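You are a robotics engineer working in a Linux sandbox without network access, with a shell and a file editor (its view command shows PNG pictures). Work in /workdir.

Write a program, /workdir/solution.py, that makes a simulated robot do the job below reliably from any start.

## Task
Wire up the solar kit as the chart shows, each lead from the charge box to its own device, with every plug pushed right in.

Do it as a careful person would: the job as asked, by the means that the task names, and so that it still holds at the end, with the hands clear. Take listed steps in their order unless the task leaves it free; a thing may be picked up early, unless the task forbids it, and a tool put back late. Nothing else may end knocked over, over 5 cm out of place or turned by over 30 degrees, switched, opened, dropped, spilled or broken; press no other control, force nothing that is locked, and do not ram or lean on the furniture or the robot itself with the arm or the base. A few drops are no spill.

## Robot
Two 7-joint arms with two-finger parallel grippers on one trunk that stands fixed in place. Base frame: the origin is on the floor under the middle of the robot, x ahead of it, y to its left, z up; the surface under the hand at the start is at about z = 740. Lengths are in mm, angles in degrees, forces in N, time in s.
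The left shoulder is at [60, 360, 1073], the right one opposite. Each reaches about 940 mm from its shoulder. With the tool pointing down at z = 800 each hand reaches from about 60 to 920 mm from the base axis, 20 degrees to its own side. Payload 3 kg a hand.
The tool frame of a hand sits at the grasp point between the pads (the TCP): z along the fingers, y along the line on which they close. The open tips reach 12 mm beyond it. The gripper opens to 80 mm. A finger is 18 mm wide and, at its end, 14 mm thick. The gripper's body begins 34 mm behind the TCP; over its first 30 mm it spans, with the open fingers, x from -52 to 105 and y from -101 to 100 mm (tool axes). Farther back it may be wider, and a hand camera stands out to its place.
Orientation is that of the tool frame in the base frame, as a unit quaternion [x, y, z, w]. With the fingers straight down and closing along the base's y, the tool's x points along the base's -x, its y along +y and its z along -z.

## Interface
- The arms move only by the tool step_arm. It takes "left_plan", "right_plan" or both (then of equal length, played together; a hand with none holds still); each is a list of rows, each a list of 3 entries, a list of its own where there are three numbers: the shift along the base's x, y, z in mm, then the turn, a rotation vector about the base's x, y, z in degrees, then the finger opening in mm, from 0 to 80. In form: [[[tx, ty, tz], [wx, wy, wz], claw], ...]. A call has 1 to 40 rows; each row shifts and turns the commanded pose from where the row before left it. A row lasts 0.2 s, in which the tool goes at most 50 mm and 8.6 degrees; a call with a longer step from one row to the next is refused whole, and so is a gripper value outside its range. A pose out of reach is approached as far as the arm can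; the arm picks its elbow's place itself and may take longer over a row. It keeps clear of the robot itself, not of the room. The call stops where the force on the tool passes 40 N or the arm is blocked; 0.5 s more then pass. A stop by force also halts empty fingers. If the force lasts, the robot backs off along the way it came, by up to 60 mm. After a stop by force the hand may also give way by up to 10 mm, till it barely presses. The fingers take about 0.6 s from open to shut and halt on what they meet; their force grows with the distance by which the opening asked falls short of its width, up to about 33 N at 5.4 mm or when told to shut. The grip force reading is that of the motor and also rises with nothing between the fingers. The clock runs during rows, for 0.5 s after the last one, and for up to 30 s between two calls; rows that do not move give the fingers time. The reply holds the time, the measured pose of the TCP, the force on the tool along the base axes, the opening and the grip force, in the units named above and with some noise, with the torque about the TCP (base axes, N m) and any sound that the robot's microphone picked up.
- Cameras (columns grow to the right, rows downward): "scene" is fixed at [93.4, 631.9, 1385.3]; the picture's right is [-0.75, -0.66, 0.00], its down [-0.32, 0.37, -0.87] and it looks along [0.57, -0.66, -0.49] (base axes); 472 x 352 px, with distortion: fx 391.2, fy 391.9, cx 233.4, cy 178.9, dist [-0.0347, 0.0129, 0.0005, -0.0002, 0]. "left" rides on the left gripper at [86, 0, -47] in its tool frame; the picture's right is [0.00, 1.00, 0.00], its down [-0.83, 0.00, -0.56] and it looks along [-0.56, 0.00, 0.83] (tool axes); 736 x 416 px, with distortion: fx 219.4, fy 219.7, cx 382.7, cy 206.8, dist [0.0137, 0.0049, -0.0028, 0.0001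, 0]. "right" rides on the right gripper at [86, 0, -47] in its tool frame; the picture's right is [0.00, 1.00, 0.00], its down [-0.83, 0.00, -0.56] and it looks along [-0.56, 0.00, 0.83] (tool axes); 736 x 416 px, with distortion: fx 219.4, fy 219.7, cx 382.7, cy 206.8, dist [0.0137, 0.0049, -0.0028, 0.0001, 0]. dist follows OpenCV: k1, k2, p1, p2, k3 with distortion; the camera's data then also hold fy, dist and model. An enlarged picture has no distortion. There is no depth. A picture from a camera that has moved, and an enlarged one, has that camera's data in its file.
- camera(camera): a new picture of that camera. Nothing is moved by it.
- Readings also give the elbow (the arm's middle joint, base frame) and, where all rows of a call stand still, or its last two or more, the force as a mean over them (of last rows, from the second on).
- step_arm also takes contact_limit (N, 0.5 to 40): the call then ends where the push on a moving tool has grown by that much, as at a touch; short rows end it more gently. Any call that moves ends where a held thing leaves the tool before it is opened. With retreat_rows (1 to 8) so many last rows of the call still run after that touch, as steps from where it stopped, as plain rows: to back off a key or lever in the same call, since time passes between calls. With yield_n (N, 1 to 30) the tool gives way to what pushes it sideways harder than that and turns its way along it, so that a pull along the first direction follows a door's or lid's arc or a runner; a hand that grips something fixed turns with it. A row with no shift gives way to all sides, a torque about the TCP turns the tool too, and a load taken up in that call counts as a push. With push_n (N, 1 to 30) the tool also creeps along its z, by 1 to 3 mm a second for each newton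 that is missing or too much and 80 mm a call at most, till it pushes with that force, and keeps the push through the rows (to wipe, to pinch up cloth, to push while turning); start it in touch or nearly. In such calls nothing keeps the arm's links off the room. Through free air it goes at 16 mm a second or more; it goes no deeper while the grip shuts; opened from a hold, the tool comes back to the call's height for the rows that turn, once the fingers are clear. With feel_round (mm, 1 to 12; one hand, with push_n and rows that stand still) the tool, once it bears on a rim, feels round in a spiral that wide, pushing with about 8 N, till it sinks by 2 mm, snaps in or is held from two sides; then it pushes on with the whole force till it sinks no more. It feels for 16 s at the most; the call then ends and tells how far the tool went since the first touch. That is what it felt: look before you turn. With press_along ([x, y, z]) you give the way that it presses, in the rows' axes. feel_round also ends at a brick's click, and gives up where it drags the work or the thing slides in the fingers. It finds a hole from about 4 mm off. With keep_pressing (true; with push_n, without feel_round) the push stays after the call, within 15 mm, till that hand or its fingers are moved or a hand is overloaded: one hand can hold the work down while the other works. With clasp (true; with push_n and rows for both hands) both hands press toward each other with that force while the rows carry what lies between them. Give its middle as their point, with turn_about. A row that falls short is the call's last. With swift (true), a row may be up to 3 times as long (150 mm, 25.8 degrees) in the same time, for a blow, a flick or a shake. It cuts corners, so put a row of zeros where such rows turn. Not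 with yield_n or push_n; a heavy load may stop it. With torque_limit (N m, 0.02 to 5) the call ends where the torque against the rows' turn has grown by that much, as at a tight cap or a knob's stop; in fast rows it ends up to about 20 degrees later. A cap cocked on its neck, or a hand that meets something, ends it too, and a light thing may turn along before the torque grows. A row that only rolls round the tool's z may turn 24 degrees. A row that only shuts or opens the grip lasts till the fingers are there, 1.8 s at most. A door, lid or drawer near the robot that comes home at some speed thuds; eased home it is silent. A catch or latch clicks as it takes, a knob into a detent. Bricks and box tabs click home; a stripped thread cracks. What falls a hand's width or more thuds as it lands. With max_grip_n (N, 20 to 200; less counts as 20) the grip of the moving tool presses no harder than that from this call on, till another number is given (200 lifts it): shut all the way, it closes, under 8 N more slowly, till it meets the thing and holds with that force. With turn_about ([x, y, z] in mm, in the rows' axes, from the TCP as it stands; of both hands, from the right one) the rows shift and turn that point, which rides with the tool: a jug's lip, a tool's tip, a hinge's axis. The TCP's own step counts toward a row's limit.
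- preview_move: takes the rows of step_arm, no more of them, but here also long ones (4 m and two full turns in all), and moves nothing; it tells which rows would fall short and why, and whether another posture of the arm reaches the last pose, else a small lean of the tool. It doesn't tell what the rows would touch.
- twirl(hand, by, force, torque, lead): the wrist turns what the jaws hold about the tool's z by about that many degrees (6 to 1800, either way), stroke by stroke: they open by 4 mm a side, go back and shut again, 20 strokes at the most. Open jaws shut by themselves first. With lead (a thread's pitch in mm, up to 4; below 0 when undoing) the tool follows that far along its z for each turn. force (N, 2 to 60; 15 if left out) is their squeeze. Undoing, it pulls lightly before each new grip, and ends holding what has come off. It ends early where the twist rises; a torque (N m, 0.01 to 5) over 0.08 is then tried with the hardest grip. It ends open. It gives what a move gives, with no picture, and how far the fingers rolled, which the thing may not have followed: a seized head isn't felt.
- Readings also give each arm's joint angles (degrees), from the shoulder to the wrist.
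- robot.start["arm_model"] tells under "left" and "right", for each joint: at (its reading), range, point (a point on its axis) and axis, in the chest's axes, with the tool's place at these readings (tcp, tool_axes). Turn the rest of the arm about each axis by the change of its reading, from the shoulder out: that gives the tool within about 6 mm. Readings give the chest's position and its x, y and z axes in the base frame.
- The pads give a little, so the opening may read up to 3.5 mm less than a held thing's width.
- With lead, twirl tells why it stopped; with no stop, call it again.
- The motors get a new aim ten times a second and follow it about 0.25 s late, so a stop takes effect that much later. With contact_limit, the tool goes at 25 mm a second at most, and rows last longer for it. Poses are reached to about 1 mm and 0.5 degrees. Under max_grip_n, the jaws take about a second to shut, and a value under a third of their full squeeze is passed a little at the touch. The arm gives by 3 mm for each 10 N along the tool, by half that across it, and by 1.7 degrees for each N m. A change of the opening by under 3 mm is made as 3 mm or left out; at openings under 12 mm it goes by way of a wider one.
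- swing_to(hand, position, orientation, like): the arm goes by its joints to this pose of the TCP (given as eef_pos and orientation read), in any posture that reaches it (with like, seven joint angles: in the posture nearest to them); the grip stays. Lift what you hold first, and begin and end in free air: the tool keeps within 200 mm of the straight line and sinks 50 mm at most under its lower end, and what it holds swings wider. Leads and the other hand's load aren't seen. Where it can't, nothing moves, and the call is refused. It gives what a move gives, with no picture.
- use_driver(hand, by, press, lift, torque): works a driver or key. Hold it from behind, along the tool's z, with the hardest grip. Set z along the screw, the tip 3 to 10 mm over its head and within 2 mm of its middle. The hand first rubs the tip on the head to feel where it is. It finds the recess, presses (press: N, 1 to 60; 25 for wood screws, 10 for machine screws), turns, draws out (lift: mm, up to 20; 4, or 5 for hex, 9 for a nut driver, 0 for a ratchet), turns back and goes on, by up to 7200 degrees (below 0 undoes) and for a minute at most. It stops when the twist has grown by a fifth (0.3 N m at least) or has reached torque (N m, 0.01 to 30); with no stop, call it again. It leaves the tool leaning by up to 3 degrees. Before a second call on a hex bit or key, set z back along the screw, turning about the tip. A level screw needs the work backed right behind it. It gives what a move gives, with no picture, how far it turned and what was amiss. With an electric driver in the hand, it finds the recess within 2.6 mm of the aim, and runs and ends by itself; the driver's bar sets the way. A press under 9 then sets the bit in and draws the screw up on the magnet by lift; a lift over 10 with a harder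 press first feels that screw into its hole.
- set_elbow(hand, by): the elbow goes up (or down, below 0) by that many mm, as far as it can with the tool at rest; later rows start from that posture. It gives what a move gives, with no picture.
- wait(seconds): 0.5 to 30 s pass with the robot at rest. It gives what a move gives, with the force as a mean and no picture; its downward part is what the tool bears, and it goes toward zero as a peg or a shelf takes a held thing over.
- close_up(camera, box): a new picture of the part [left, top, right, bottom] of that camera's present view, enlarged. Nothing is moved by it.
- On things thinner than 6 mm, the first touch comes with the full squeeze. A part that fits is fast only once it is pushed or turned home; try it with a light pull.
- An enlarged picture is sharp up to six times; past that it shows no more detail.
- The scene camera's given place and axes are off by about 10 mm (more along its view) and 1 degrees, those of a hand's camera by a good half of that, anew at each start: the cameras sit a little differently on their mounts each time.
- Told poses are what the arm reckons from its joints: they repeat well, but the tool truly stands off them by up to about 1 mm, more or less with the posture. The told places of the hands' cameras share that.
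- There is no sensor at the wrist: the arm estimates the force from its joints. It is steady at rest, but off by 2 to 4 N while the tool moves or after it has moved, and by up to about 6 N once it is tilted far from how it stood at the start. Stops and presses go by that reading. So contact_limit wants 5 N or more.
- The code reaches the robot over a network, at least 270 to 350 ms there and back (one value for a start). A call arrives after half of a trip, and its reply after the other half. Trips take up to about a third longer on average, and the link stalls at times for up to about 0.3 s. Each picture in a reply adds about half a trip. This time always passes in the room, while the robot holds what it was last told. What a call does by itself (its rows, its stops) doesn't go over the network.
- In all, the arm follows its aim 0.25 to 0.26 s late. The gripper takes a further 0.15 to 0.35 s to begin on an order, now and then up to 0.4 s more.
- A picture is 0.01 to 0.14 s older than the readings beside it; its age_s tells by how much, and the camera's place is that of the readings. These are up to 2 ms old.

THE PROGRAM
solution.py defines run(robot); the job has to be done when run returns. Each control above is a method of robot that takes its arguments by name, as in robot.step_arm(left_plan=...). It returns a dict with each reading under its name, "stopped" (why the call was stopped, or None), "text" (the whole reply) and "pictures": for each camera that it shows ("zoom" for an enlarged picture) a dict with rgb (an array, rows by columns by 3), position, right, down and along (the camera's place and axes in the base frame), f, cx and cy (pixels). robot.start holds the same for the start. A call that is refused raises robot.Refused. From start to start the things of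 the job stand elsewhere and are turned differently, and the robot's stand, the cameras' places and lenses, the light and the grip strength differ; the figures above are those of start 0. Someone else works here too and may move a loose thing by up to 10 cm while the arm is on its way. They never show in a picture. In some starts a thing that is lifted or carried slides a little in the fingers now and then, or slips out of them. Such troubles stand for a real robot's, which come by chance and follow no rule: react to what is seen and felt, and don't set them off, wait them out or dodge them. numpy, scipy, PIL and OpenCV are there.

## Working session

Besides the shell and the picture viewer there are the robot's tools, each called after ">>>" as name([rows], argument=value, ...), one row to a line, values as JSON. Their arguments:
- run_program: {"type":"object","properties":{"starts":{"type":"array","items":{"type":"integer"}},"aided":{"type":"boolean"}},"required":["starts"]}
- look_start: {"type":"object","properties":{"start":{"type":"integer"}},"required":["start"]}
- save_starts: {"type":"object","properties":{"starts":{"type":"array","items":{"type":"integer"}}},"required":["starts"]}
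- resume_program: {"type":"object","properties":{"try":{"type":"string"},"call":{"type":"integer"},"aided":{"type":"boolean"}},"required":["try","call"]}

Start 0 reads:
t: 0.0
left_eef_pos: [474.7, 206.8, 1108.7]
left_orientation: [0.0, 1.0, 0.0, 0.0]
left_ft_force: [0.0, 0.0, 0.0]
left_wrist_torque: [0.0, 0.0, 0.0]
left_grip_width: 80.0
left_grasp_force: 0.0
left_joint angles: [11.2, -20.1, 8.3, 134.1, 3.1, 65.8, 17.7]
left_elbow: [26.0, 354.8, 1398.2]
right_eef_pos: [634.4, -157.4, 1115.4]
right_orientation: [0.0, 1.0, 0.0, 0.0]
right_ft_force: [0.0, 0.0, 0.0]
right_wrist_torque: [0.0, 0.0, 0.0]
right_grip_width: 80.0
right_grasp_force: 0.1
right_joint angles: [15.2, 9.1, 4.5, 100.3, -0.8, 70.6, 19.9]
right_elbow: [185.0, -319.0, 1372.0]
chest position: [0.2, -0.0, 1073.0]
chest axes: [[1.0, 0.0, 0.0], [0.0, 1.0, 0.0], [0.0, 0.0, 1.0]]
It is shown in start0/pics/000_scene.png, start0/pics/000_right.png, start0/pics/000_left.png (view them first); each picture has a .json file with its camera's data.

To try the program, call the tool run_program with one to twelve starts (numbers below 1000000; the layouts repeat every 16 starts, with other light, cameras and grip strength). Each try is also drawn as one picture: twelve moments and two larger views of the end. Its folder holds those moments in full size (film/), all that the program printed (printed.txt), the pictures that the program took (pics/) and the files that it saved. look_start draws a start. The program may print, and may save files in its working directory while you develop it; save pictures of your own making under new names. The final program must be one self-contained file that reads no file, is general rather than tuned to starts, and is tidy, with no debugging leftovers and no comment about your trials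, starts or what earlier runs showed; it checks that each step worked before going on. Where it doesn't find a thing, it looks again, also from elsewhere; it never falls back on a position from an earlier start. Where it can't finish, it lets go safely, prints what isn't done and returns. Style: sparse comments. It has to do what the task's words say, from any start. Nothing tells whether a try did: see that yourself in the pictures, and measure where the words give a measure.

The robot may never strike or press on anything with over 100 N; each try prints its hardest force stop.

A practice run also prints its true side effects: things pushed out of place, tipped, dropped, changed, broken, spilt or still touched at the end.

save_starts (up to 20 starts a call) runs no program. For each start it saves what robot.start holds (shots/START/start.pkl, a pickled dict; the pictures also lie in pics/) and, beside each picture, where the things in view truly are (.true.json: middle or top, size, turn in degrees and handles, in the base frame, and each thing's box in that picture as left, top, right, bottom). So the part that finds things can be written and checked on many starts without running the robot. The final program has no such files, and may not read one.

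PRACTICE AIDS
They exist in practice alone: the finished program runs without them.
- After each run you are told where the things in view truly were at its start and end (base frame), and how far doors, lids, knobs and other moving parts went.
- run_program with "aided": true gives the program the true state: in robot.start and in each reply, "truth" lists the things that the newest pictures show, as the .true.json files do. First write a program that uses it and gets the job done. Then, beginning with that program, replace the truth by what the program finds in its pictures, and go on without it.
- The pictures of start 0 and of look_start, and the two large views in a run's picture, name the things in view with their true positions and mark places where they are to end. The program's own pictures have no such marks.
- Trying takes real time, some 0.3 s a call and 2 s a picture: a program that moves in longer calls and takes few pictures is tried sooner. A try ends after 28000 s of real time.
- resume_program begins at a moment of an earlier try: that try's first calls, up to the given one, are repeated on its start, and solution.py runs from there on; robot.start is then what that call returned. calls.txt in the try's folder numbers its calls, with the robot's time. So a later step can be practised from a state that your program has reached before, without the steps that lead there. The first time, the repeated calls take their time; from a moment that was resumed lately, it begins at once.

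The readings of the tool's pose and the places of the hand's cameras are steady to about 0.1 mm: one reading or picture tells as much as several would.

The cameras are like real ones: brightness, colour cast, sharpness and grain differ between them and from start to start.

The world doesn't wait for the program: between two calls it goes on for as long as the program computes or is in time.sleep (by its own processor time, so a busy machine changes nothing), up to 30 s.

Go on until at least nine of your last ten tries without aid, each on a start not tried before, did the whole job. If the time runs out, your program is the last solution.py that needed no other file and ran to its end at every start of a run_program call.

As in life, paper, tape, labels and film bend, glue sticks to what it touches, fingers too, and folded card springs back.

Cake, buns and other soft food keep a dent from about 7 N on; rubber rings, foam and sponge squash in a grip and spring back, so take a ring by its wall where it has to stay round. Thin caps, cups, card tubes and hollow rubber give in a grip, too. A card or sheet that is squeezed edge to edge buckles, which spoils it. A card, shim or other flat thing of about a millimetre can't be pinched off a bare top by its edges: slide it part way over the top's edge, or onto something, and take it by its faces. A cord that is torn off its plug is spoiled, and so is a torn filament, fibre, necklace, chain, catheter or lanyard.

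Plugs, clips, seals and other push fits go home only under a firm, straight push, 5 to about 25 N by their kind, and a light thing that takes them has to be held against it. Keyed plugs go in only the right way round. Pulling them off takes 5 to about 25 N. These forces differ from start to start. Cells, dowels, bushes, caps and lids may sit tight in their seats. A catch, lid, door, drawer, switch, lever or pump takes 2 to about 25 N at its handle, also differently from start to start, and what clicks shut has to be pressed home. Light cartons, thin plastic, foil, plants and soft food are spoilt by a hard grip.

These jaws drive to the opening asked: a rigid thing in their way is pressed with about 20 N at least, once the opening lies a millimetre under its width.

```bash
cd /workdir; ls -laR . | head -50; cat start0/pics/*.json; nproc; free -g
```

```text
.:
total 16
drwxr-xr-x  4 agent agent 4096 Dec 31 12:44 .
drwxr-xr-x 22 root  root  4096 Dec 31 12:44 ..
drwxr-xr-x  2 agent agent 4096 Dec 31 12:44 pics
drwxr-xr-x  3 agent agent 4096 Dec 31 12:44 start0

./pics:
total 8
drwxr-xr-x 2 agent agent 4096 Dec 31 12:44 .
drwxr-xr-x 4 agent agent 4096 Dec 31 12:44 ..

./start0:
total 12
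drwxr-xr-x 3 agent agent 4096 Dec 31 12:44 .
drwxr-xr-x 4 agent agent 4096 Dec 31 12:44 ..
drwxr-xr-x 2 agent agent 4096 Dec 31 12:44 pics

./start0/pics:
total 1128
drwxr-xr-x 2 agent agent   4096 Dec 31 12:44 .
drwxr-xr-x 3 agent agent   4096 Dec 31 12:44 ..
-rw-r--r-- 1 agent agent    269 Jan  1  1970 000_left.json
-rw-r--r-- 1 agent agent 452793 Jan  1  1970 000_left.png
-rw-r--r-- 1 agent agent    270 Jan  1  1970 000_right.json
-rw-r--r-- 1 agent agent 409711 Jan  1  1970 000_right.png
-rw-r--r-- 1 agent agent    274 Jan  1  1970 000_scene.json
-rw-r--r-- 1 agent agent 263665 Jan  1  1970 000_scene.png
{"position": [389.0, 206.8, 1155.7], "right": [-0.0023, 1.0, 0.0004], "down": [0.826, 0.0016, 0.5637], "along": [0.5637, 0.0016, -0.826], "f": 219.4, "cx": 382.7, "cy": 206.8, "fy": 219.7, "dist": [0.0137, 0.0049, -0.0028, 0.0001, 0], "model": "radial", "age_s": 0.016}{"position": [548.7, -156.8, 1162.2], "right": [-0.0026, 1.0, 0.0005], "down": [0.826, 0.0018, 0.5636], "along": [0.5636, 0.0019, -0.826], "f": 219.4, "cx": 382.7, "cy": 206.8, "fy": 219.7, "dist": [0.0137, 0.0049, -0.0028, 0.0001, 0], "model": "radial", "age_s": 0.017}{"position": [93.4, 631.9, 1385.3], "right": [-0.7521, -0.659, 0.0], "down": [-0.3221, 0.3676, -0.8724], "along": [0.5749, -0.6562, -0.4888], "f": 391.2, "cx": 233.4, "cy": 178.9, "fy": 391.9, "dist": [-0.0347, 0.0129, 0.0005, -0.0002, 0], "model": "radial", "age_s": 0.043}2
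               total        used        free      shared  buff/cache   available
Mem:               3           0           3           0           0           3
Swap:              0           0           0
```

View /workdir/start0/pics/000_scene.png

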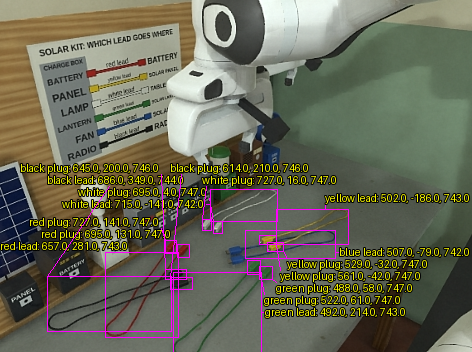

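View /workdir/start0/pics/000_right.png

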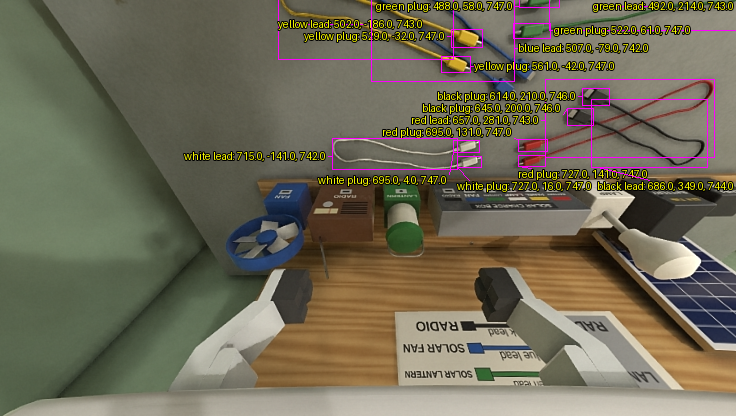

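View /workdir/start0/pics/000_left.png

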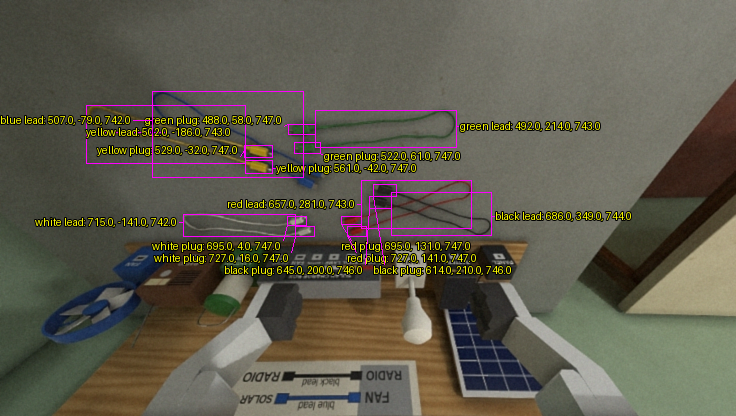

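>>> save_starts(starts=[0,1,2,3,4,5,6,7,8,9,10,11,12,13,14,15])

```text
shots/0: start.pkl, pics/000_scene.true.json, pics/000_right.true.json, pics/000_left.true.json
shots/1: start.pkl, pics/000_scene.true.json, pics/000_right.true.json, pics/000_left.true.json
shots/2: start.pkl, pics/000_scene.true.json, pics/000_right.true.json, pics/000_left.true.json
shots/3: start.pkl, pics/000_scene.true.json, pics/000_right.true.json, pics/000_left.true.json
shots/4: start.pkl, pics/000_scene.true.json, pics/000_right.true.json, pics/000_left.true.json
shots/5: start.pkl, pics/000_scene.true.json, pics/000_right.true.json, pics/000_left.true.json
shots/6: start.pkl, pics/000_scene.true.json, pics/000_right.true.json, pics/000_left.true.json
shots/7: start.pkl, pics/000_scene.true.json, pics/000_right.true.json, pics/000_left.true.json
shots/8: start.pkl, pics/000_scene.true.json, pics/000_right.true.json, pics/000_left.true.json
shots/9: start.pkl, pics/000_scene.true.json, pics/000_right.true.json, pics/000_left.true.json
shots/10: start.pkl, pics/000_scene.true.json, pics/000_right.true.json, pics/000_left.true.json
shots/11: start.pkl, pics/000_scene.true.json, pics/000_right.true.json, pics/000_left.true.json
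shots/12: start.pkl, pics/000_scene.true.json, pics/000_right.true.json, pics/000_left.true.json
shots/13: start.pkl, pics/000_scene.true.json, pics/000_right.true.json, pics/000_left.true.json
shots/14: start.pkl, pics/000_scene.true.json, pics/000_right.true.json, pics/000_left.true.json
shots/15: start.pkl, pics/000_scene.true.json, pics/000_right.true.json, pics/000_left.true.json
```

```bash
cd /workdir; ls shots/0 shots/0/pics; cat shots/0/pics/000_right.true.json; echo; python3 -c "
import pickle
d=pickle.load(open('shots/0/start.pkl','rb'))
for k,v in d.items():
    if k=='pictures':
        for c,p in v.items(): print(c,{a:(b if a!='rgb' else b.shape) for a,b in p.items()})
    else: print(k,v)
"; python3 -V; pip list 2>/dev/null
```

```text
shots/0:
pics
start.pkl

shots/0/pics:
000_left.json
000_left.png
000_left.true.json
000_right.json
000_right.png
000_right.true.json
000_scene.json
000_scene.png
000_scene.true.json
{"time_s": 0.0, "things": [{"name": "yellow lead", "centre": [502.0, -186.0, 743.0], "corners": [[554.0, -64.0, 747.0], [523.0, -54.0, 747.0], [463.0, -295.0, 742.0], [489.0, -303.0, 742.0]], "top_z": 747.0, "box": [278, -8, 453, 59]}, {"name": "yellow plug", "centre": [529.0, -32.0, 747.0], "size": [14.0, 14.0, 50.0], "yaw": -17.0, "tilt": 90, "foot_top_z": [740.0, 754.0], "box": [451, 29, 482, 47]}, {"name": "yellow plug", "centre": [561.0, -42.0, 747.0], "size": [14.0, 14.0, 50.0], "yaw": -19.0, "tilt": 90, "foot_top_z": [740.0, 754.0], "box": [441, 56, 470, 72]}, {"name": "red lead", "centre": [657.0, 281.0, 743.0], "corners": [[719.0, 163.0, 747.0], [628.0, 396.0, 742.0], [600.0, 381.0, 742.0], [689.0, 153.0, 747.0]], "top_z": 747.0, "box": [545, 79, 714, 157]}, {"name": "red plug", "centre": [695.0, 131.0, 747.0], "size": [14.0, 14.0, 50.0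], "yaw": -164.0, "tilt": 90, "foot_top_z": [740.0, 754.0], "box": [518, 139, 547, 151]}, {"name": "red plug", "centre": [727.0, 141.0, 747.0], "size": [14.0, 14.0, 50.0], "yaw": -160.0, "tilt": 90, "foot_top_z": [740.0, 754.0], "box": [518, 155, 545, 166]}, {"name": "white lead", "centre": [715.0, -141.0, 742.0], "corners": [[735.0, -6.0, 747.0], [703.0, -17.0, 747.0], [685.0, -253.0, 742.0], [714.0, -256.0, 742.0]], "top_z": 747.0, "box": [332, 138, 457, 169]}, {"name": "white plug", "centre": [695.0, 4.0, 747.0], "size": [14.0, 14.0, 50.0], "yaw": 20.0, "tilt": 90, "foot_top_z": [740.0, 754.0], "box": [453, 140, 479, 152]}, {"name": "white plug", "centre": [727.0, 16.0, 747.0], "size": [14.0, 14.0, 50.0], "yaw": 20.0, "tilt": 90, "foot_top_z": [740.0, 754.0], "box": [457, 156, 481, 167]}, {"name": "green lead", "centre": [492.0, 214.0, 743.0], "corners": [[520.0, 84.0, 747.0], [498.0, 333.0, 742.0], [465.0, 329.0, 742.0], [486.0, 81.0, 747.0]], "top_z": 747.0, "box": [549, -26, 764, 30]}, {"name": "green plug", "centre": [488.0, 58.0, 747.0], "size": [14.0, 14.0, 50.0], "yaw": -175.0, "tilt": 90, "foot_top_z": [740.0, 754.0], "box": [519, -10, 559, 7]}, {"name": "green plug", "centre": [522.0, 61.0, 747.0], "size": [14.0, 14.0, 50.0], "yaw": -175.0, "tilt": 90, "foot_top_z": [740.0, 754.0], "box": [513, 23, 550, 38]}, {"name": "black lead", "centre": [686.0, 349.0, 744.0], "corners": [[743.0, 453.0, 742.0], [711.0, 463.0, 742.0], [622.0, 231.0, 746.0], [652.0, 221.0, 746.0]], "top_z": 746.0, "box": [591, 99, 707, 167]}, {"name": "black plug", "centre": [614.0, 210.0, 746.0], "size": [18.0, 12.0, 49.0], "yaw": 159.0, "tilt": 90, "foot_top_z": [740.0, 752.0], "box": [582, 88, 609, 105]}, {"name": "black plug", "centre": [645.0, 200.0, 746.0], "size": [18.0, 12.0, 49.0],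 "yaw": 162.0, "tilt": 90, "foot_top_z": [740.0, 752.0], "box": [567, 108, 593, 125]}, {"name": "blue lead", "centre": [507.0, -79.0, 742.0], "corners": [[584.0, 25.0, 746.0], [558.0, 48.0, 746.0], [434.0, -166.0, 742.0], [465.0, -184.0, 742.0]], "top_z": 746.0, "box": [371, -9, 514, 81]}]}
stopped None
text t: 0.0
left_eef_pos: [474.7, 206.8, 1108.7]
left_orientation: [0.0, 1.0, 0.0, 0.0]
left_ft_force: [0.0, 0.0, 0.0]
left_wrist_torque: [0.0, 0.0, 0.0]
left_grip_width: 80.0
left_grasp_force: 0.0
left_joint angles: [11.2, -20.1, 8.3, 134.1, 3.1, 65.8, 17.7]
left_elbow: [26.0, 354.8, 1398.2]
right_eef_pos: [634.4, -157.4, 1115.4]
right_orientation: [0.0, 1.0, 0.0, 0.0]
right_ft_force: [0.0, 0.0, 0.0]
right_wrist_torque: [0.0, 0.0, 0.0]
right_grip_width: 80.0
right_grasp_force: 0.1
right_joint angles: [15.2, 9.1, 4.5, 100.3, -0.8, 70.6, 19.9]
right_elbow: [185.0, -319.0, 1372.0]
chest position: [0.2, -0.0, 1073.0]
chest axes: [[1.0, 0.0, 0.0], [0.0, 1.0, 0.0], [0.0, 0.0, 1.0]]
t 0.0
left_eef_pos [474.7, 206.8, 1108.7]
left_orientation [0.0, 1.0, 0.0, 0.0]
left_ft_force [0.0, 0.0, 0.0]
left_wrist_torque [0.0, 0.0, 0.0]
left_grip_width 80.0
left_grasp_force 0.0
left_joint angles [11.2, -20.1, 8.3, 134.1, 3.1, 65.8, 17.7]
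left_elbow [26.0, 354.8, 1398.2]
right_eef_pos [634.4, -157.4, 1115.4]
right_orientation [0.0, 1.0, 0.0, 0.0]
right_ft_force [0.0, 0.0, 0.0]
right_wrist_torque [0.0, 0.0, 0.0]
right_grip_width 80.0
right_grasp_force 0.1
right_joint angles [15.2, 9.1, 4.5, 100.3, -0.8, 70.6, 19.9]
right_elbow [185.0, -319.0, 1372.0]
chest position [0.2, -0.0, 1073.0]
chest axes [[1.0, 0.0, 0.0], [0.0, 1.0, 0.0], [0.0, 0.0, 1.0]]
scene {'position': array([  93.4,  631.9, 1385.3]), 'right': array([-0.7521, -0.659 ,  0.    ]), 'down': array([-0.3221,  0.3676, -0.8724]), 'along': array([ 0.5749, -0.6562, -0.4888]), 'f': 391.2, 'cx': 233.4, 'cy': 178.9, 'fy': 391.9, 'dist': array([-0.0347,  0.0129,  0.0005, -0.0002,  0.    ]), 'model': 'radial', 'age_s': 0.043, 'rgb': (352, 472, 3)}
right {'position': array([ 548.7, -156.8, 1162.2]), 'right': array([-2.6e-03,  1.0e+00,  5.0e-04]), 'down': array([0.826 , 0.0018, 0.5636]), 'along': array([ 0.5636,  0.0019, -0.826 ]), 'f': 219.4, 'cx': 382.7, 'cy': 206.8, 'fy': 219.7, 'dist': array([ 0.0137,  0.0049, -0.0028,  0.0001,  0.    ]), 'model': 'radial', 'age_s': 0.017, 'rgb': (416, 736, 3)}
left {'position': array([ 389. ,  206.8, 1155.7]), 'right': array([-2.3e-03,  1.0e+00,  4.0e-04]), 'down': array([0.826 , 0.0016, 0.5637]), 'along': array([ 0.5637,  0.0016, -0.826 ]), 'f': 219.4, 'cx': 382.7, 'cy': 206.8, 'fy': 219.7, 'dist': array([ 0.0137,  0.0049, -0.0028,  0.0001,  0.    ]), 'model': 'radial', 'age_s': 0.016, 'rgb': (416, 736, 3)}
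arm_model {'left': {'at': [11.18, -20.1, 8.29, 134.1, 3.11, 65.83, 17.73], 'range': [[-164.0, 164.0], [-99.0, 99.0], [-164.0, 164.0], [6.0, 174.0], [-164.0, 164.0], [-33.0, 179.0], [-209.0, 119.0]], 'point': [[60.0, 360.0, 0.0], [60.0, 360.0, 0.0], [-46.5, 381.1, 296.8], [26.4, 354.5, 324.8], [390.9, 233.5, 242.7], [390.9, 233.5, 242.7], [474.7, 206.8, 135.7]], 'axis': [[0.0, 0.0, -1.0], [0.1939, 0.981, 0.0], [0.3371, -0.0666, -0.9391], [0.3247, 0.9445, 0.0495], [-0.8692, 0.2773, 0.4094], [0.304, 0.9527, 0.0], [0.0001, 0.0, 1.0]], 'slides': [False, False, False, False, False, False, False], 'tcp': [474.7, 206.8, 35.7], 'tool_axes': [[-1.0, -0.0006, 0.0001], [-0.0006, 1.0, 0.0], [-0.0001, 0.0, -1.0]]}, 'right': {'at': [15.22, 9.13, 4.52, 100.28, -0.76, 70.63, 19.9], 'range': [[-164.0, 164.0], [-99.0, 99.0], [-164.0, 164.0], [6.0, 174.0], [-164.0, 164.0], [-33.0, 179.0], [-209.0, 119.0]], 'point': [[60.0, -360.0, 0.0], [60.0, -360.0, 0.0], [108.4, -346.8, 312.0], [185.0, -319.2, 299.0], [551.7, -187.4, 249.4], [551.7, -187.4, 249.4], [634.4, -157.4, 142.4]], 'axis': [[0.0, 0.0, 1.0], [-0.2626, 0.9649, 0.0], [0.1531, 0.0416, 0.9873], [-0.3368, 0.9415, 0.0125], [0.8868, 0.3217, -0.3317], [-0.341, 0.9401, 0.0], [-0.0001, 0.0, -1.0]], 'slides': [False, False, False, False, False, False, False], 'tcp': [634.4, -157.4, 42.4], 'tool_axes': [[-1.0, -0.0006, 0.0001], [-0.0006, 1.0, 0.0], [-0.0001, 0.0, -1.0]]}}
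Python 3.13.15
```

>>> look_start(start=1)

```text
t: 0.0
left_eef_pos: [605.4, 228.4, 1089.6]
left_orientation: [0.0, 1.0, -0.001, -0.001]
left_ft_force: [0.0, 0.0, 0.0]
left_wrist_torque: [0.0, 0.0, 0.0]
left_grip_width: 80.0
left_grasp_force: 0.2
left_joint angles: [7.4, 1.5, 6.2, 113.8, -0.1, 64.8, 13.6]
left_elbow: [149.1, 339.9, 1387.0]
right_eef_pos: [603.5, -272.2, 1087.9]
right_orientation: [0.0, 1.0, 0.0, 0.0]
right_ft_force: [0.0, 0.0, 0.0]
right_wrist_torque: [0.0, 0.0, 0.0]
right_grip_width: 80.0
right_grasp_force: 0.2
right_joint angles: [5.2, -0.2, 4.0, 116.2, 0.0, 64.0, 9.2]
right_elbow: [140.1, -347.1, 1389.0]
chest position: [-0.2, -0.1, 1072.8]
chest axes: [[1.0, -0.0002, 0.0], [0.0002, 1.0, 0.0], [0.0, 0.0, 1.0]]
pictures: runs/002_start1/pics/000_scene.png, runs/002_start1/pics/000_right.png, runs/002_start1/pics/000_left.png
```

View /workdir/v/a.png

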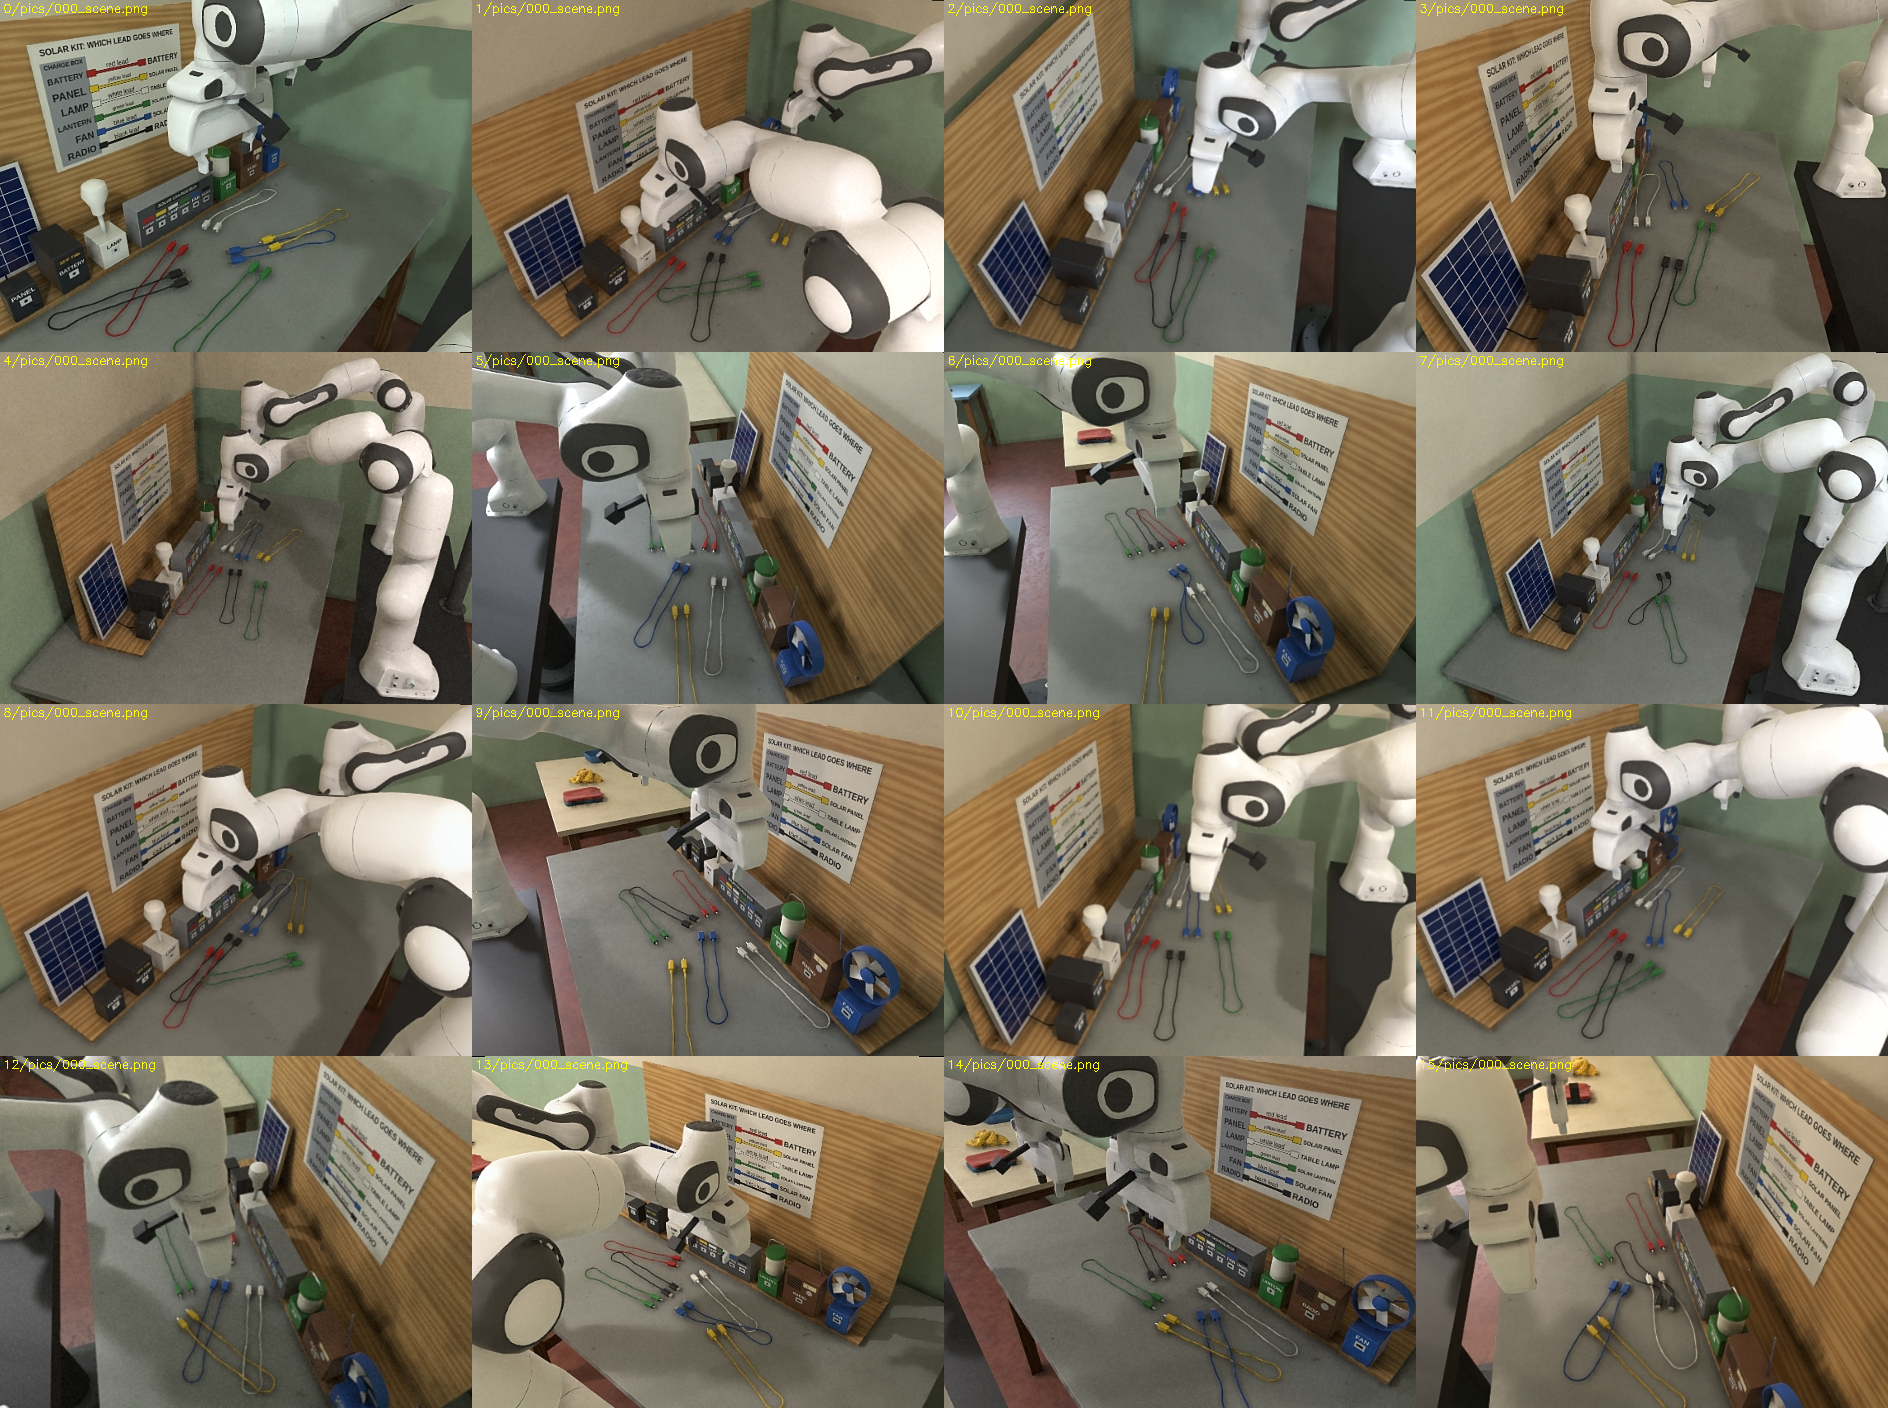

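View /workdir/v/b.png

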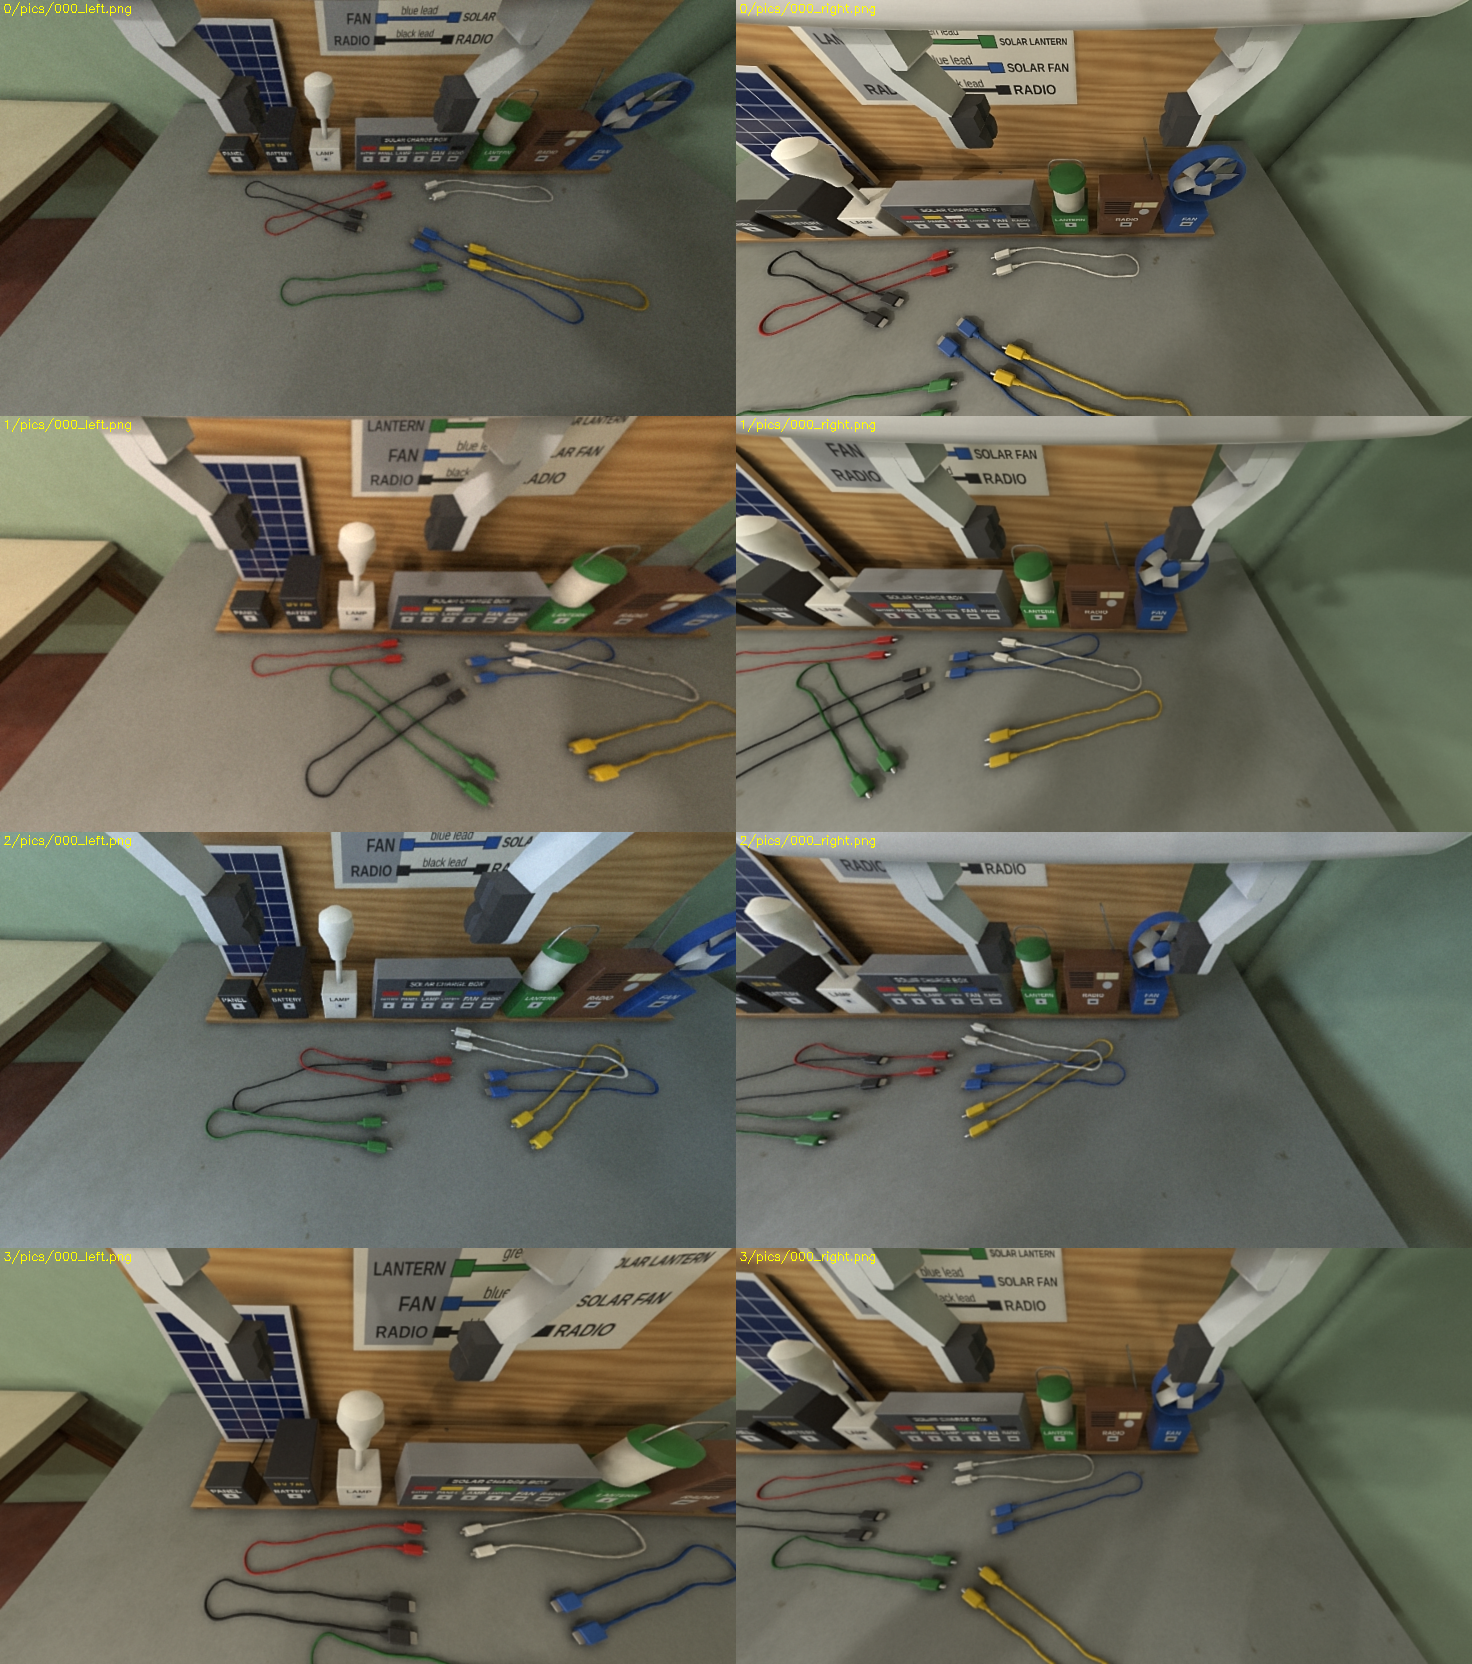

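View /workdir/v/c.png

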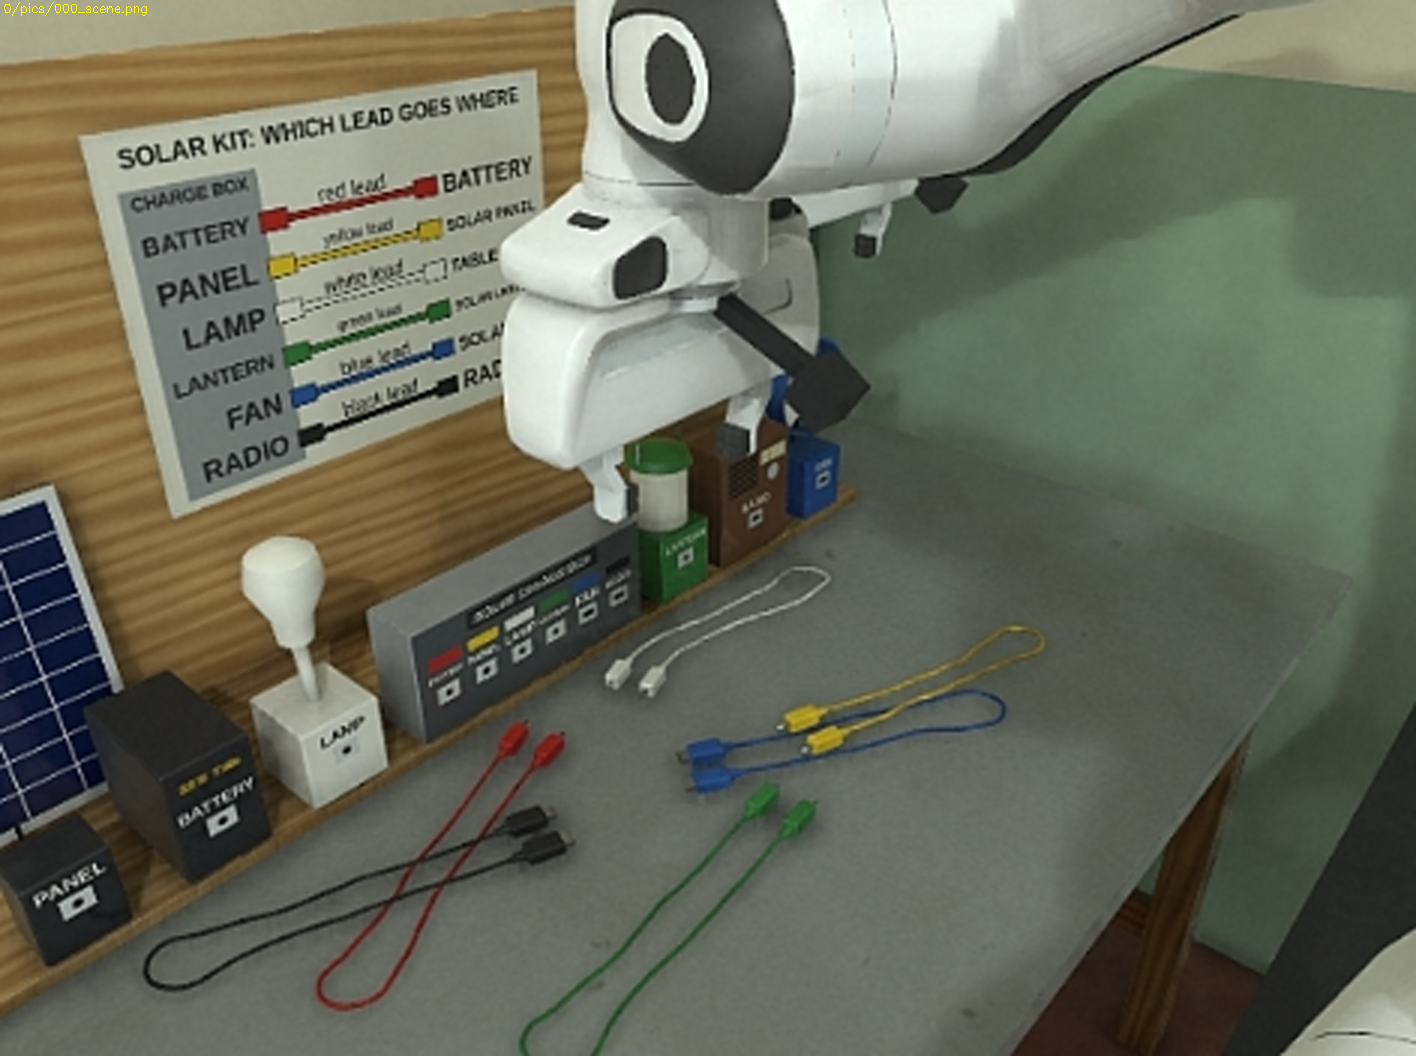

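```bash
cd /workdir; python3 -c "
import pickle,json,numpy as np
from scipy.spatial.transform import Rotation as R
np.set_printoptions(precision=2,suppress=True,linewidth=200)
for s in range(16):
    d=pickle.load(open(f'shots/{s}/start.pkl','rb'))
    for h in ['left','right']:
        p=d['pictures'][h];Rm=R.from_quat(d[h+'_orientation']).as_matrix()
        print(s,h,d[h+'_eef_pos'],Rm.T@(p['position']-d[h+'_eef_pos']),Rm.T@p['along'],Rm.T@p['right'],p['f'],p['cx'],p['cy'],p['rgb'].shape,p['dist'][:2])
for s in range(16):
    T={}
    for c in ['scene','left','right']:
        for t in json.load(open(f'shots/{s}/pics/000_{c}.true.json'))['things']:
            if 'lead' not in t['name']: T[(t['name'],tuple(t['centre']))]=t
    print(s,' '.join(f\"{k[0][:3]}{[int(x) for x in k[1]]}{int(t['yaw'])}\".replace(' ','') for k,t in sorted(T.items())))
"; python3 mont.py v/b.png 3 -0.85 shots/{4..15}/pics/000_left.png
```

```text
0 left [474.7, 206.8, 1108.7] [ 85.7   0.  -47. ] [-0.56  0.    0.83] [ 0.  1. -0.] 219.4 382.7 206.8 (416, 736, 3) [0.01 0.  ]
0 right [634.4, -157.4, 1115.4] [ 85.7   0.6 -46.8] [-0.56  0.    0.83] [ 0.  1. -0.] 219.4 382.7 206.8 (416, 736, 3) [0.01 0.  ]
1 left [605.4, 228.4, 1089.6] [ 85.99   0.11 -46.93] [-0.56  0.    0.83] [ 0.  1. -0.] 219.4 382.7 206.8 (416, 736, 3) [0.01 0.  ]
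1 right [603.5, -272.2, 1087.9] [ 85.   -0.4 -46.6] [-0.56  0.    0.83] [0. 1. 0.] 219.4 382.7 206.8 (416, 736, 3) [0.01 0.  ]
2 left [535.3, 186.3, 1087.6] [ 85.71   0.13 -46.87] [-0.56  0.    0.83] [ 0.  1. -0.] 219.4 382.7 206.8 (416, 736, 3) [0.01 0.  ]
2 right [534.7, -280.4, 1069.2] [ 84.3  -0.3 -45.6] [-0.56 -0.    0.83] [0. 1. 0.] 219.4 382.7 206.8 (416, 736, 3) [0.01 0.  ]
3 left [655.3, 174.3, 1080.0] [ 85.7   0.2 -46.9] [-0.56 -0.    0.83] [-0.  1.  0.] 219.4 382.7 206.8 (416, 736, 3) [0.01 0.  ]
3 right [518.7, -282.5, 1096.7] [ 86.61  -0.45 -46.27] [-0.56 -0.    0.83] [-0.  1.  0.] 219.4 382.7 206.8 (416, 736, 3) [0.01 0.  ]
4 left [573.0, 176.3, 1074.4] [ 86.11   0.4  -46.67] [-0.56  0.    0.83] [-0.  1. -0.] 219.4 382.7 206.8 (416, 736, 3) [0.01 0.  ]
4 right [627.8, -224.3, 1115.7] [ 85.41  -0.87 -46.67] [-0.56  0.    0.83] [ 0.  1. -0.] 219.4 382.7 206.8 (416, 736, 3) [0.01 0.  ]
5 left [620.0, 181.7, 1044.4] [ 85.79  -0.14 -47.03] [-0.56 -0.    0.83] [-0.  1. -0.] 219.4 382.7 206.8 (416, 736, 3) [0.01 0.  ]
5 right [560.4, -308.1, 1122.2] [ 85.8  -1.6 -46.6] [-0.56 -0.    0.83] [-0.  1.  0.] 219.4 382.7 206.8 (416, 736, 3) [0.01 0.  ]
6 left [608.4, 319.0, 1117.0] [ 86.8   0.1 -46.4] [-0.56  0.    0.83] [ 0.  1. -0.] 219.4 382.7 206.8 (416, 736, 3) [0.01 0.  ]
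6 right [547.7, -187.3, 1108.2] [ 85.8  -0.5 -46.4] [-0.56  0.    0.83] [ 0.  1. -0.] 219.4 382.7 206.8 (416, 736, 3) [0.01 0.  ]
7 left [518.5, 226.9, 1070.6] [ 86.    -0.27 -46.9 ] [-0.56  0.    0.83] [0. 1. 0.] 219.4 382.7 206.8 (416, 736, 3) [0.01 0.  ]
7 right [550.1, -157.4, 1070.6] [ 86.    1.1 -46.6] [-0.56 -0.    0.83] [-0.  1.  0.] 219.4 382.7 206.8 (416, 736, 3) [0.01 0.  ]
8 left [512.5, 209.8, 1121.2] [ 85.99   0.03 -46.73] [-0.56  0.    0.83] [ 0.  1. -0.] 219.4 382.7 206.8 (416, 736, 3) [0.01 0.  ]
8 right [490.3, -274.4, 1080.6] [ 86.     0.97 -46.3 ] [-0.56 -0.    0.83] [-0.  1.  0.] 219.4 382.7 206.8 (416, 736, 3) [0.01 0.  ]
9 left [533.5, 293.7, 1133.5] [ 85.7   0.1 -46.8] [-0.56  0.    0.83] [-0.  1. -0.] 219.4 382.7 206.8 (416, 736, 3) [0.01 0.  ]
9 right [531.4, -193.5, 1106.1] [ 82.3   0.6 -41.9] [-0.56 -0.    0.83] [-0.  1. -0.] 219.4 382.7 206.8 (416, 736, 3) [0.01 0.  ]
10 left [480.1, 279.9, 1103.6] [ 85.71   0.1  -46.87] [-0.56  0.    0.83] [ 0.  1. -0.] 219.4 382.7 206.8 (416, 736, 3) [0.01 0.  ]
10 right [552.3, -119.0, 1090.4] [ 86.1  -1.1 -46.9] [-0.56  0.    0.83] [ 0.  1. -0.] 219.4 382.7 206.8 (416, 736, 3) [0.01 0.  ]
11 left [549.5, 233.1, 1123.4] [ 85.7   0.  -46.6] [-0.57 -0.    0.82] [-0.  1.  0.] 219.4 382.7 206.8 (416, 736, 3) [0.01 0.  ]
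11 right [515.2, -256.1, 1095.9] [ 84.81  -0.6  -46.47] [-0.56 -0.    0.83] [0. 1. 0.] 219.4 382.7 206.8 (416, 736, 3) [0.01 0.  ]
12 left [541.7, 140.2, 1047.1] [ 86.    0.1 -46.9] [-0.56 -0.    0.83] [0. 1. 0.] 219.4 382.7 206.8 (416, 736, 3) [0.01 0.  ]
12 right [561.1, -251.3, 1113.3] [ 85.    0.2 -46.5] [-0.56 -0.    0.83] [0. 1. 0.] 219.4 382.7 206.8 (416, 736, 3) [0.01 0.  ]
13 left [578.4, 169.9, 1072.2] [ 85.7   0.1 -46.9] [-0.56 -0.    0.83] [-0.  1.  0.] 219.4 382.7 206.8 (416, 736, 3) [0.01 0.  ]
13 right [490.0, -283.0, 1110.3] [ 84.9   -0.47 -46.6 ] [-0.56  0.    0.83] [0. 1. 0.] 219.4 382.7 206.8 (416, 736, 3) [0.01 0.  ]
14 left [406.9, 57.3, 1049.7] [ 85.8    0.17 -46.8 ] [-0.56 -0.    0.83] [-0.  1.  0.] 219.4 382.7 206.8 (416, 736, 3) [0.01 0.  ]
14 right [421.9, -307.1, 1096.6] [ 85.6  -0.9 -46.7] [-0.56 -0.    0.83] [-0.  1.  0.] 219.4 382.7 206.8 (416, 736, 3) [0.01 0.  ]
15 left [511.2, 206.0, 1111.1] [ 85.9   0.  -46.9] [-0.56 -0.    0.83] [-0.  1. -0.] 219.4 382.7 206.8 (416, 736, 3) [0.01 0.  ]
15 right [445.9, -272.0, 1128.0] [ 85.61   0.6  -47.07] [-0.56 -0.    0.83] [-0.  1. -0.] 219.4 382.7 206.8 (416, 736, 3) [0.01 0.  ]
0 bla[614,210,746]159 bla[645,200,746]162 gre[488,58,747]-175 gre[522,61,747]-175 red[695,131,747]-164 red[727,141,747]-160 whi[695,4,747]20 whi[727,16,747]20 yel[529,-32,747]-17 yel[561,-42,747]-19
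1 bla[634,43,746]-151 bla[665,63,746]-158 gre[501,51,747]146 gre[529,32,747]144 red[705,146,747]-174 red[739,150,747]-173 whi[702,-99,747]-12 whi[736,-106,747]-8 yel[531,-139,747]16 yel[564,-130,747]16
2 bla[606,122,746]-173 bla[656,144,746]174 gre[514,157,747]172 gre[550,162,747]-179 red[630,30,747]-175 red[665,19,747]-179 whi[701,-32,747]-15 whi[734,-40,747]-18 yel[526,-100,747]30 yel[557,-85,747]28
3 bla[541,117,746]175 bla[575,114,746]175 gre[465,-42,747]172 gre[499,-47,747]172 red[649,82,747]173 red[682,78,747]173 whi[648,-33,747]13 whi[681,-25,747]13 yel[447,-112,747]-30 yel[476,-129,747]-30
4 bla[602,28,746]-170 bla[636,34,746]-170 gre[490,74,747]-173 gre[523,78,747]-173 red[681,35,747]173 red[715,31,747]173 whi[678,-112,747]2 whi[712,-110,747]-13 yel[524,-88,747]-22 yel[555,-101,747]-22
5 bla[608,-42,746]-175 bla[642,-39,746]-175 gre[513,-3,747]176 gre[547,-6,747]176 red[691,-44,747]153 red[722,-59,747]153 whi[682,-197,747]-19 whi[714,-208,747]-19 yel[548,-268,747]-7 yel[582,-272,747]-7
6 bla[603,124,746]-175 bla[636,131,746]-173 gre[524,120,747]-171 gre[557,125,747]-171 red[679,117,747]-167 red[713,123,747]-167 whi[661,-113,747]8 whi[695,-109,747]8 yel[541,-156,747]-20 yel[573,-168,747]-20
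7 bla[587,117,746]-144 bla[614,137,746]-144 gre[548,240,747]-149 gre[577,258,747]-149 red[700,169,747]180 red[734,169,747]180 whi[683,33,747]-23 whi[714,19,747]-23 yel[528,-12,747]8 yel[562,-7,747]8
8 bla[625,-20,746]-180 bla[659,-19,746]-179 gre[435,-46,747]143 gre[463,-66,747]143 red[640,52,748]-171 red[668,61,747]-168 whi[630,-182,747]14 whi[663,-173,747]14 yel[495,-180,747]23 yel[526,-166,747]23
9 bla[560,60,746]-157 bla[591,73,746]-156 gre[449,40,747]-174 gre[483,47,747]-173 red[633,80,747]179 red[667,79,747]179 whi[647,-120,747]7 whi[680,-116,747]7 yel[455,-75,747]-21 yel[487,-88,747]-21
10 bla[569,156,746]-170 bla[603,162,746]-170 gre[458,37,747]-164 gre[490,46,747]-164 red[654,132,747]166 red[687,124,747]166 whi[638,-66,747]3 whi[672,-64,747]3 yel[479,-86,747]23 yel[511,-73,747]23
11 bla[617,146,746]-168 bla[651,155,746]-168 gre[524,156,747]161 gre[556,144,747]164 red[683,83,747]177 red[717,81,747]177 whi[698,-92,747]1 whi[733,-90,747]2 yel[525,-34,747]0 yel[559,-34,747]0
12 bla[644,-19,746]176 bla[678,-21,746]176 gre[506,-87,747]-175 gre[540,-84,747]-175 red[679,53,747]167 red[713,45,747]167 whi[694,-150,747]-22 whi[726,-162,747]-22 yel[496,-193,747]24 yel[526,-174,747]32
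13 bla[579,-30,746]179 bla[613,-30,746]179 gre[509,-28,747]-172 gre[543,-23,747]-172 red[685,47,747]-162 red[718,58,747]-162 whi[683,-57,747]-14 whi[716,-65,747]-14 yel[542,-247,747]-18 yel[575,-257,747]-18
14 bla[610,-38,746]158 bla[641,-50,746]158 gre[532,-129,747]-170 gre[566,-123,747]-170 red[698,-25,747]166 red[731,-34,747]166 whi[675,-186,747]0 whi[709,-186,747]0 yel[514,-215,747]17 yel[546,-206,747]17
15 bla[682,-120,746]158 bla[713,-133,746]158 gre[545,56,747]-162 gre[577,66,747]-162 red[704,74,747]-174 red[737,77,747]-174 whi[673,-49,747]1 whi[707,-49,747]1 yel[505,-173,747]31 yel[534,-155,747]31
```

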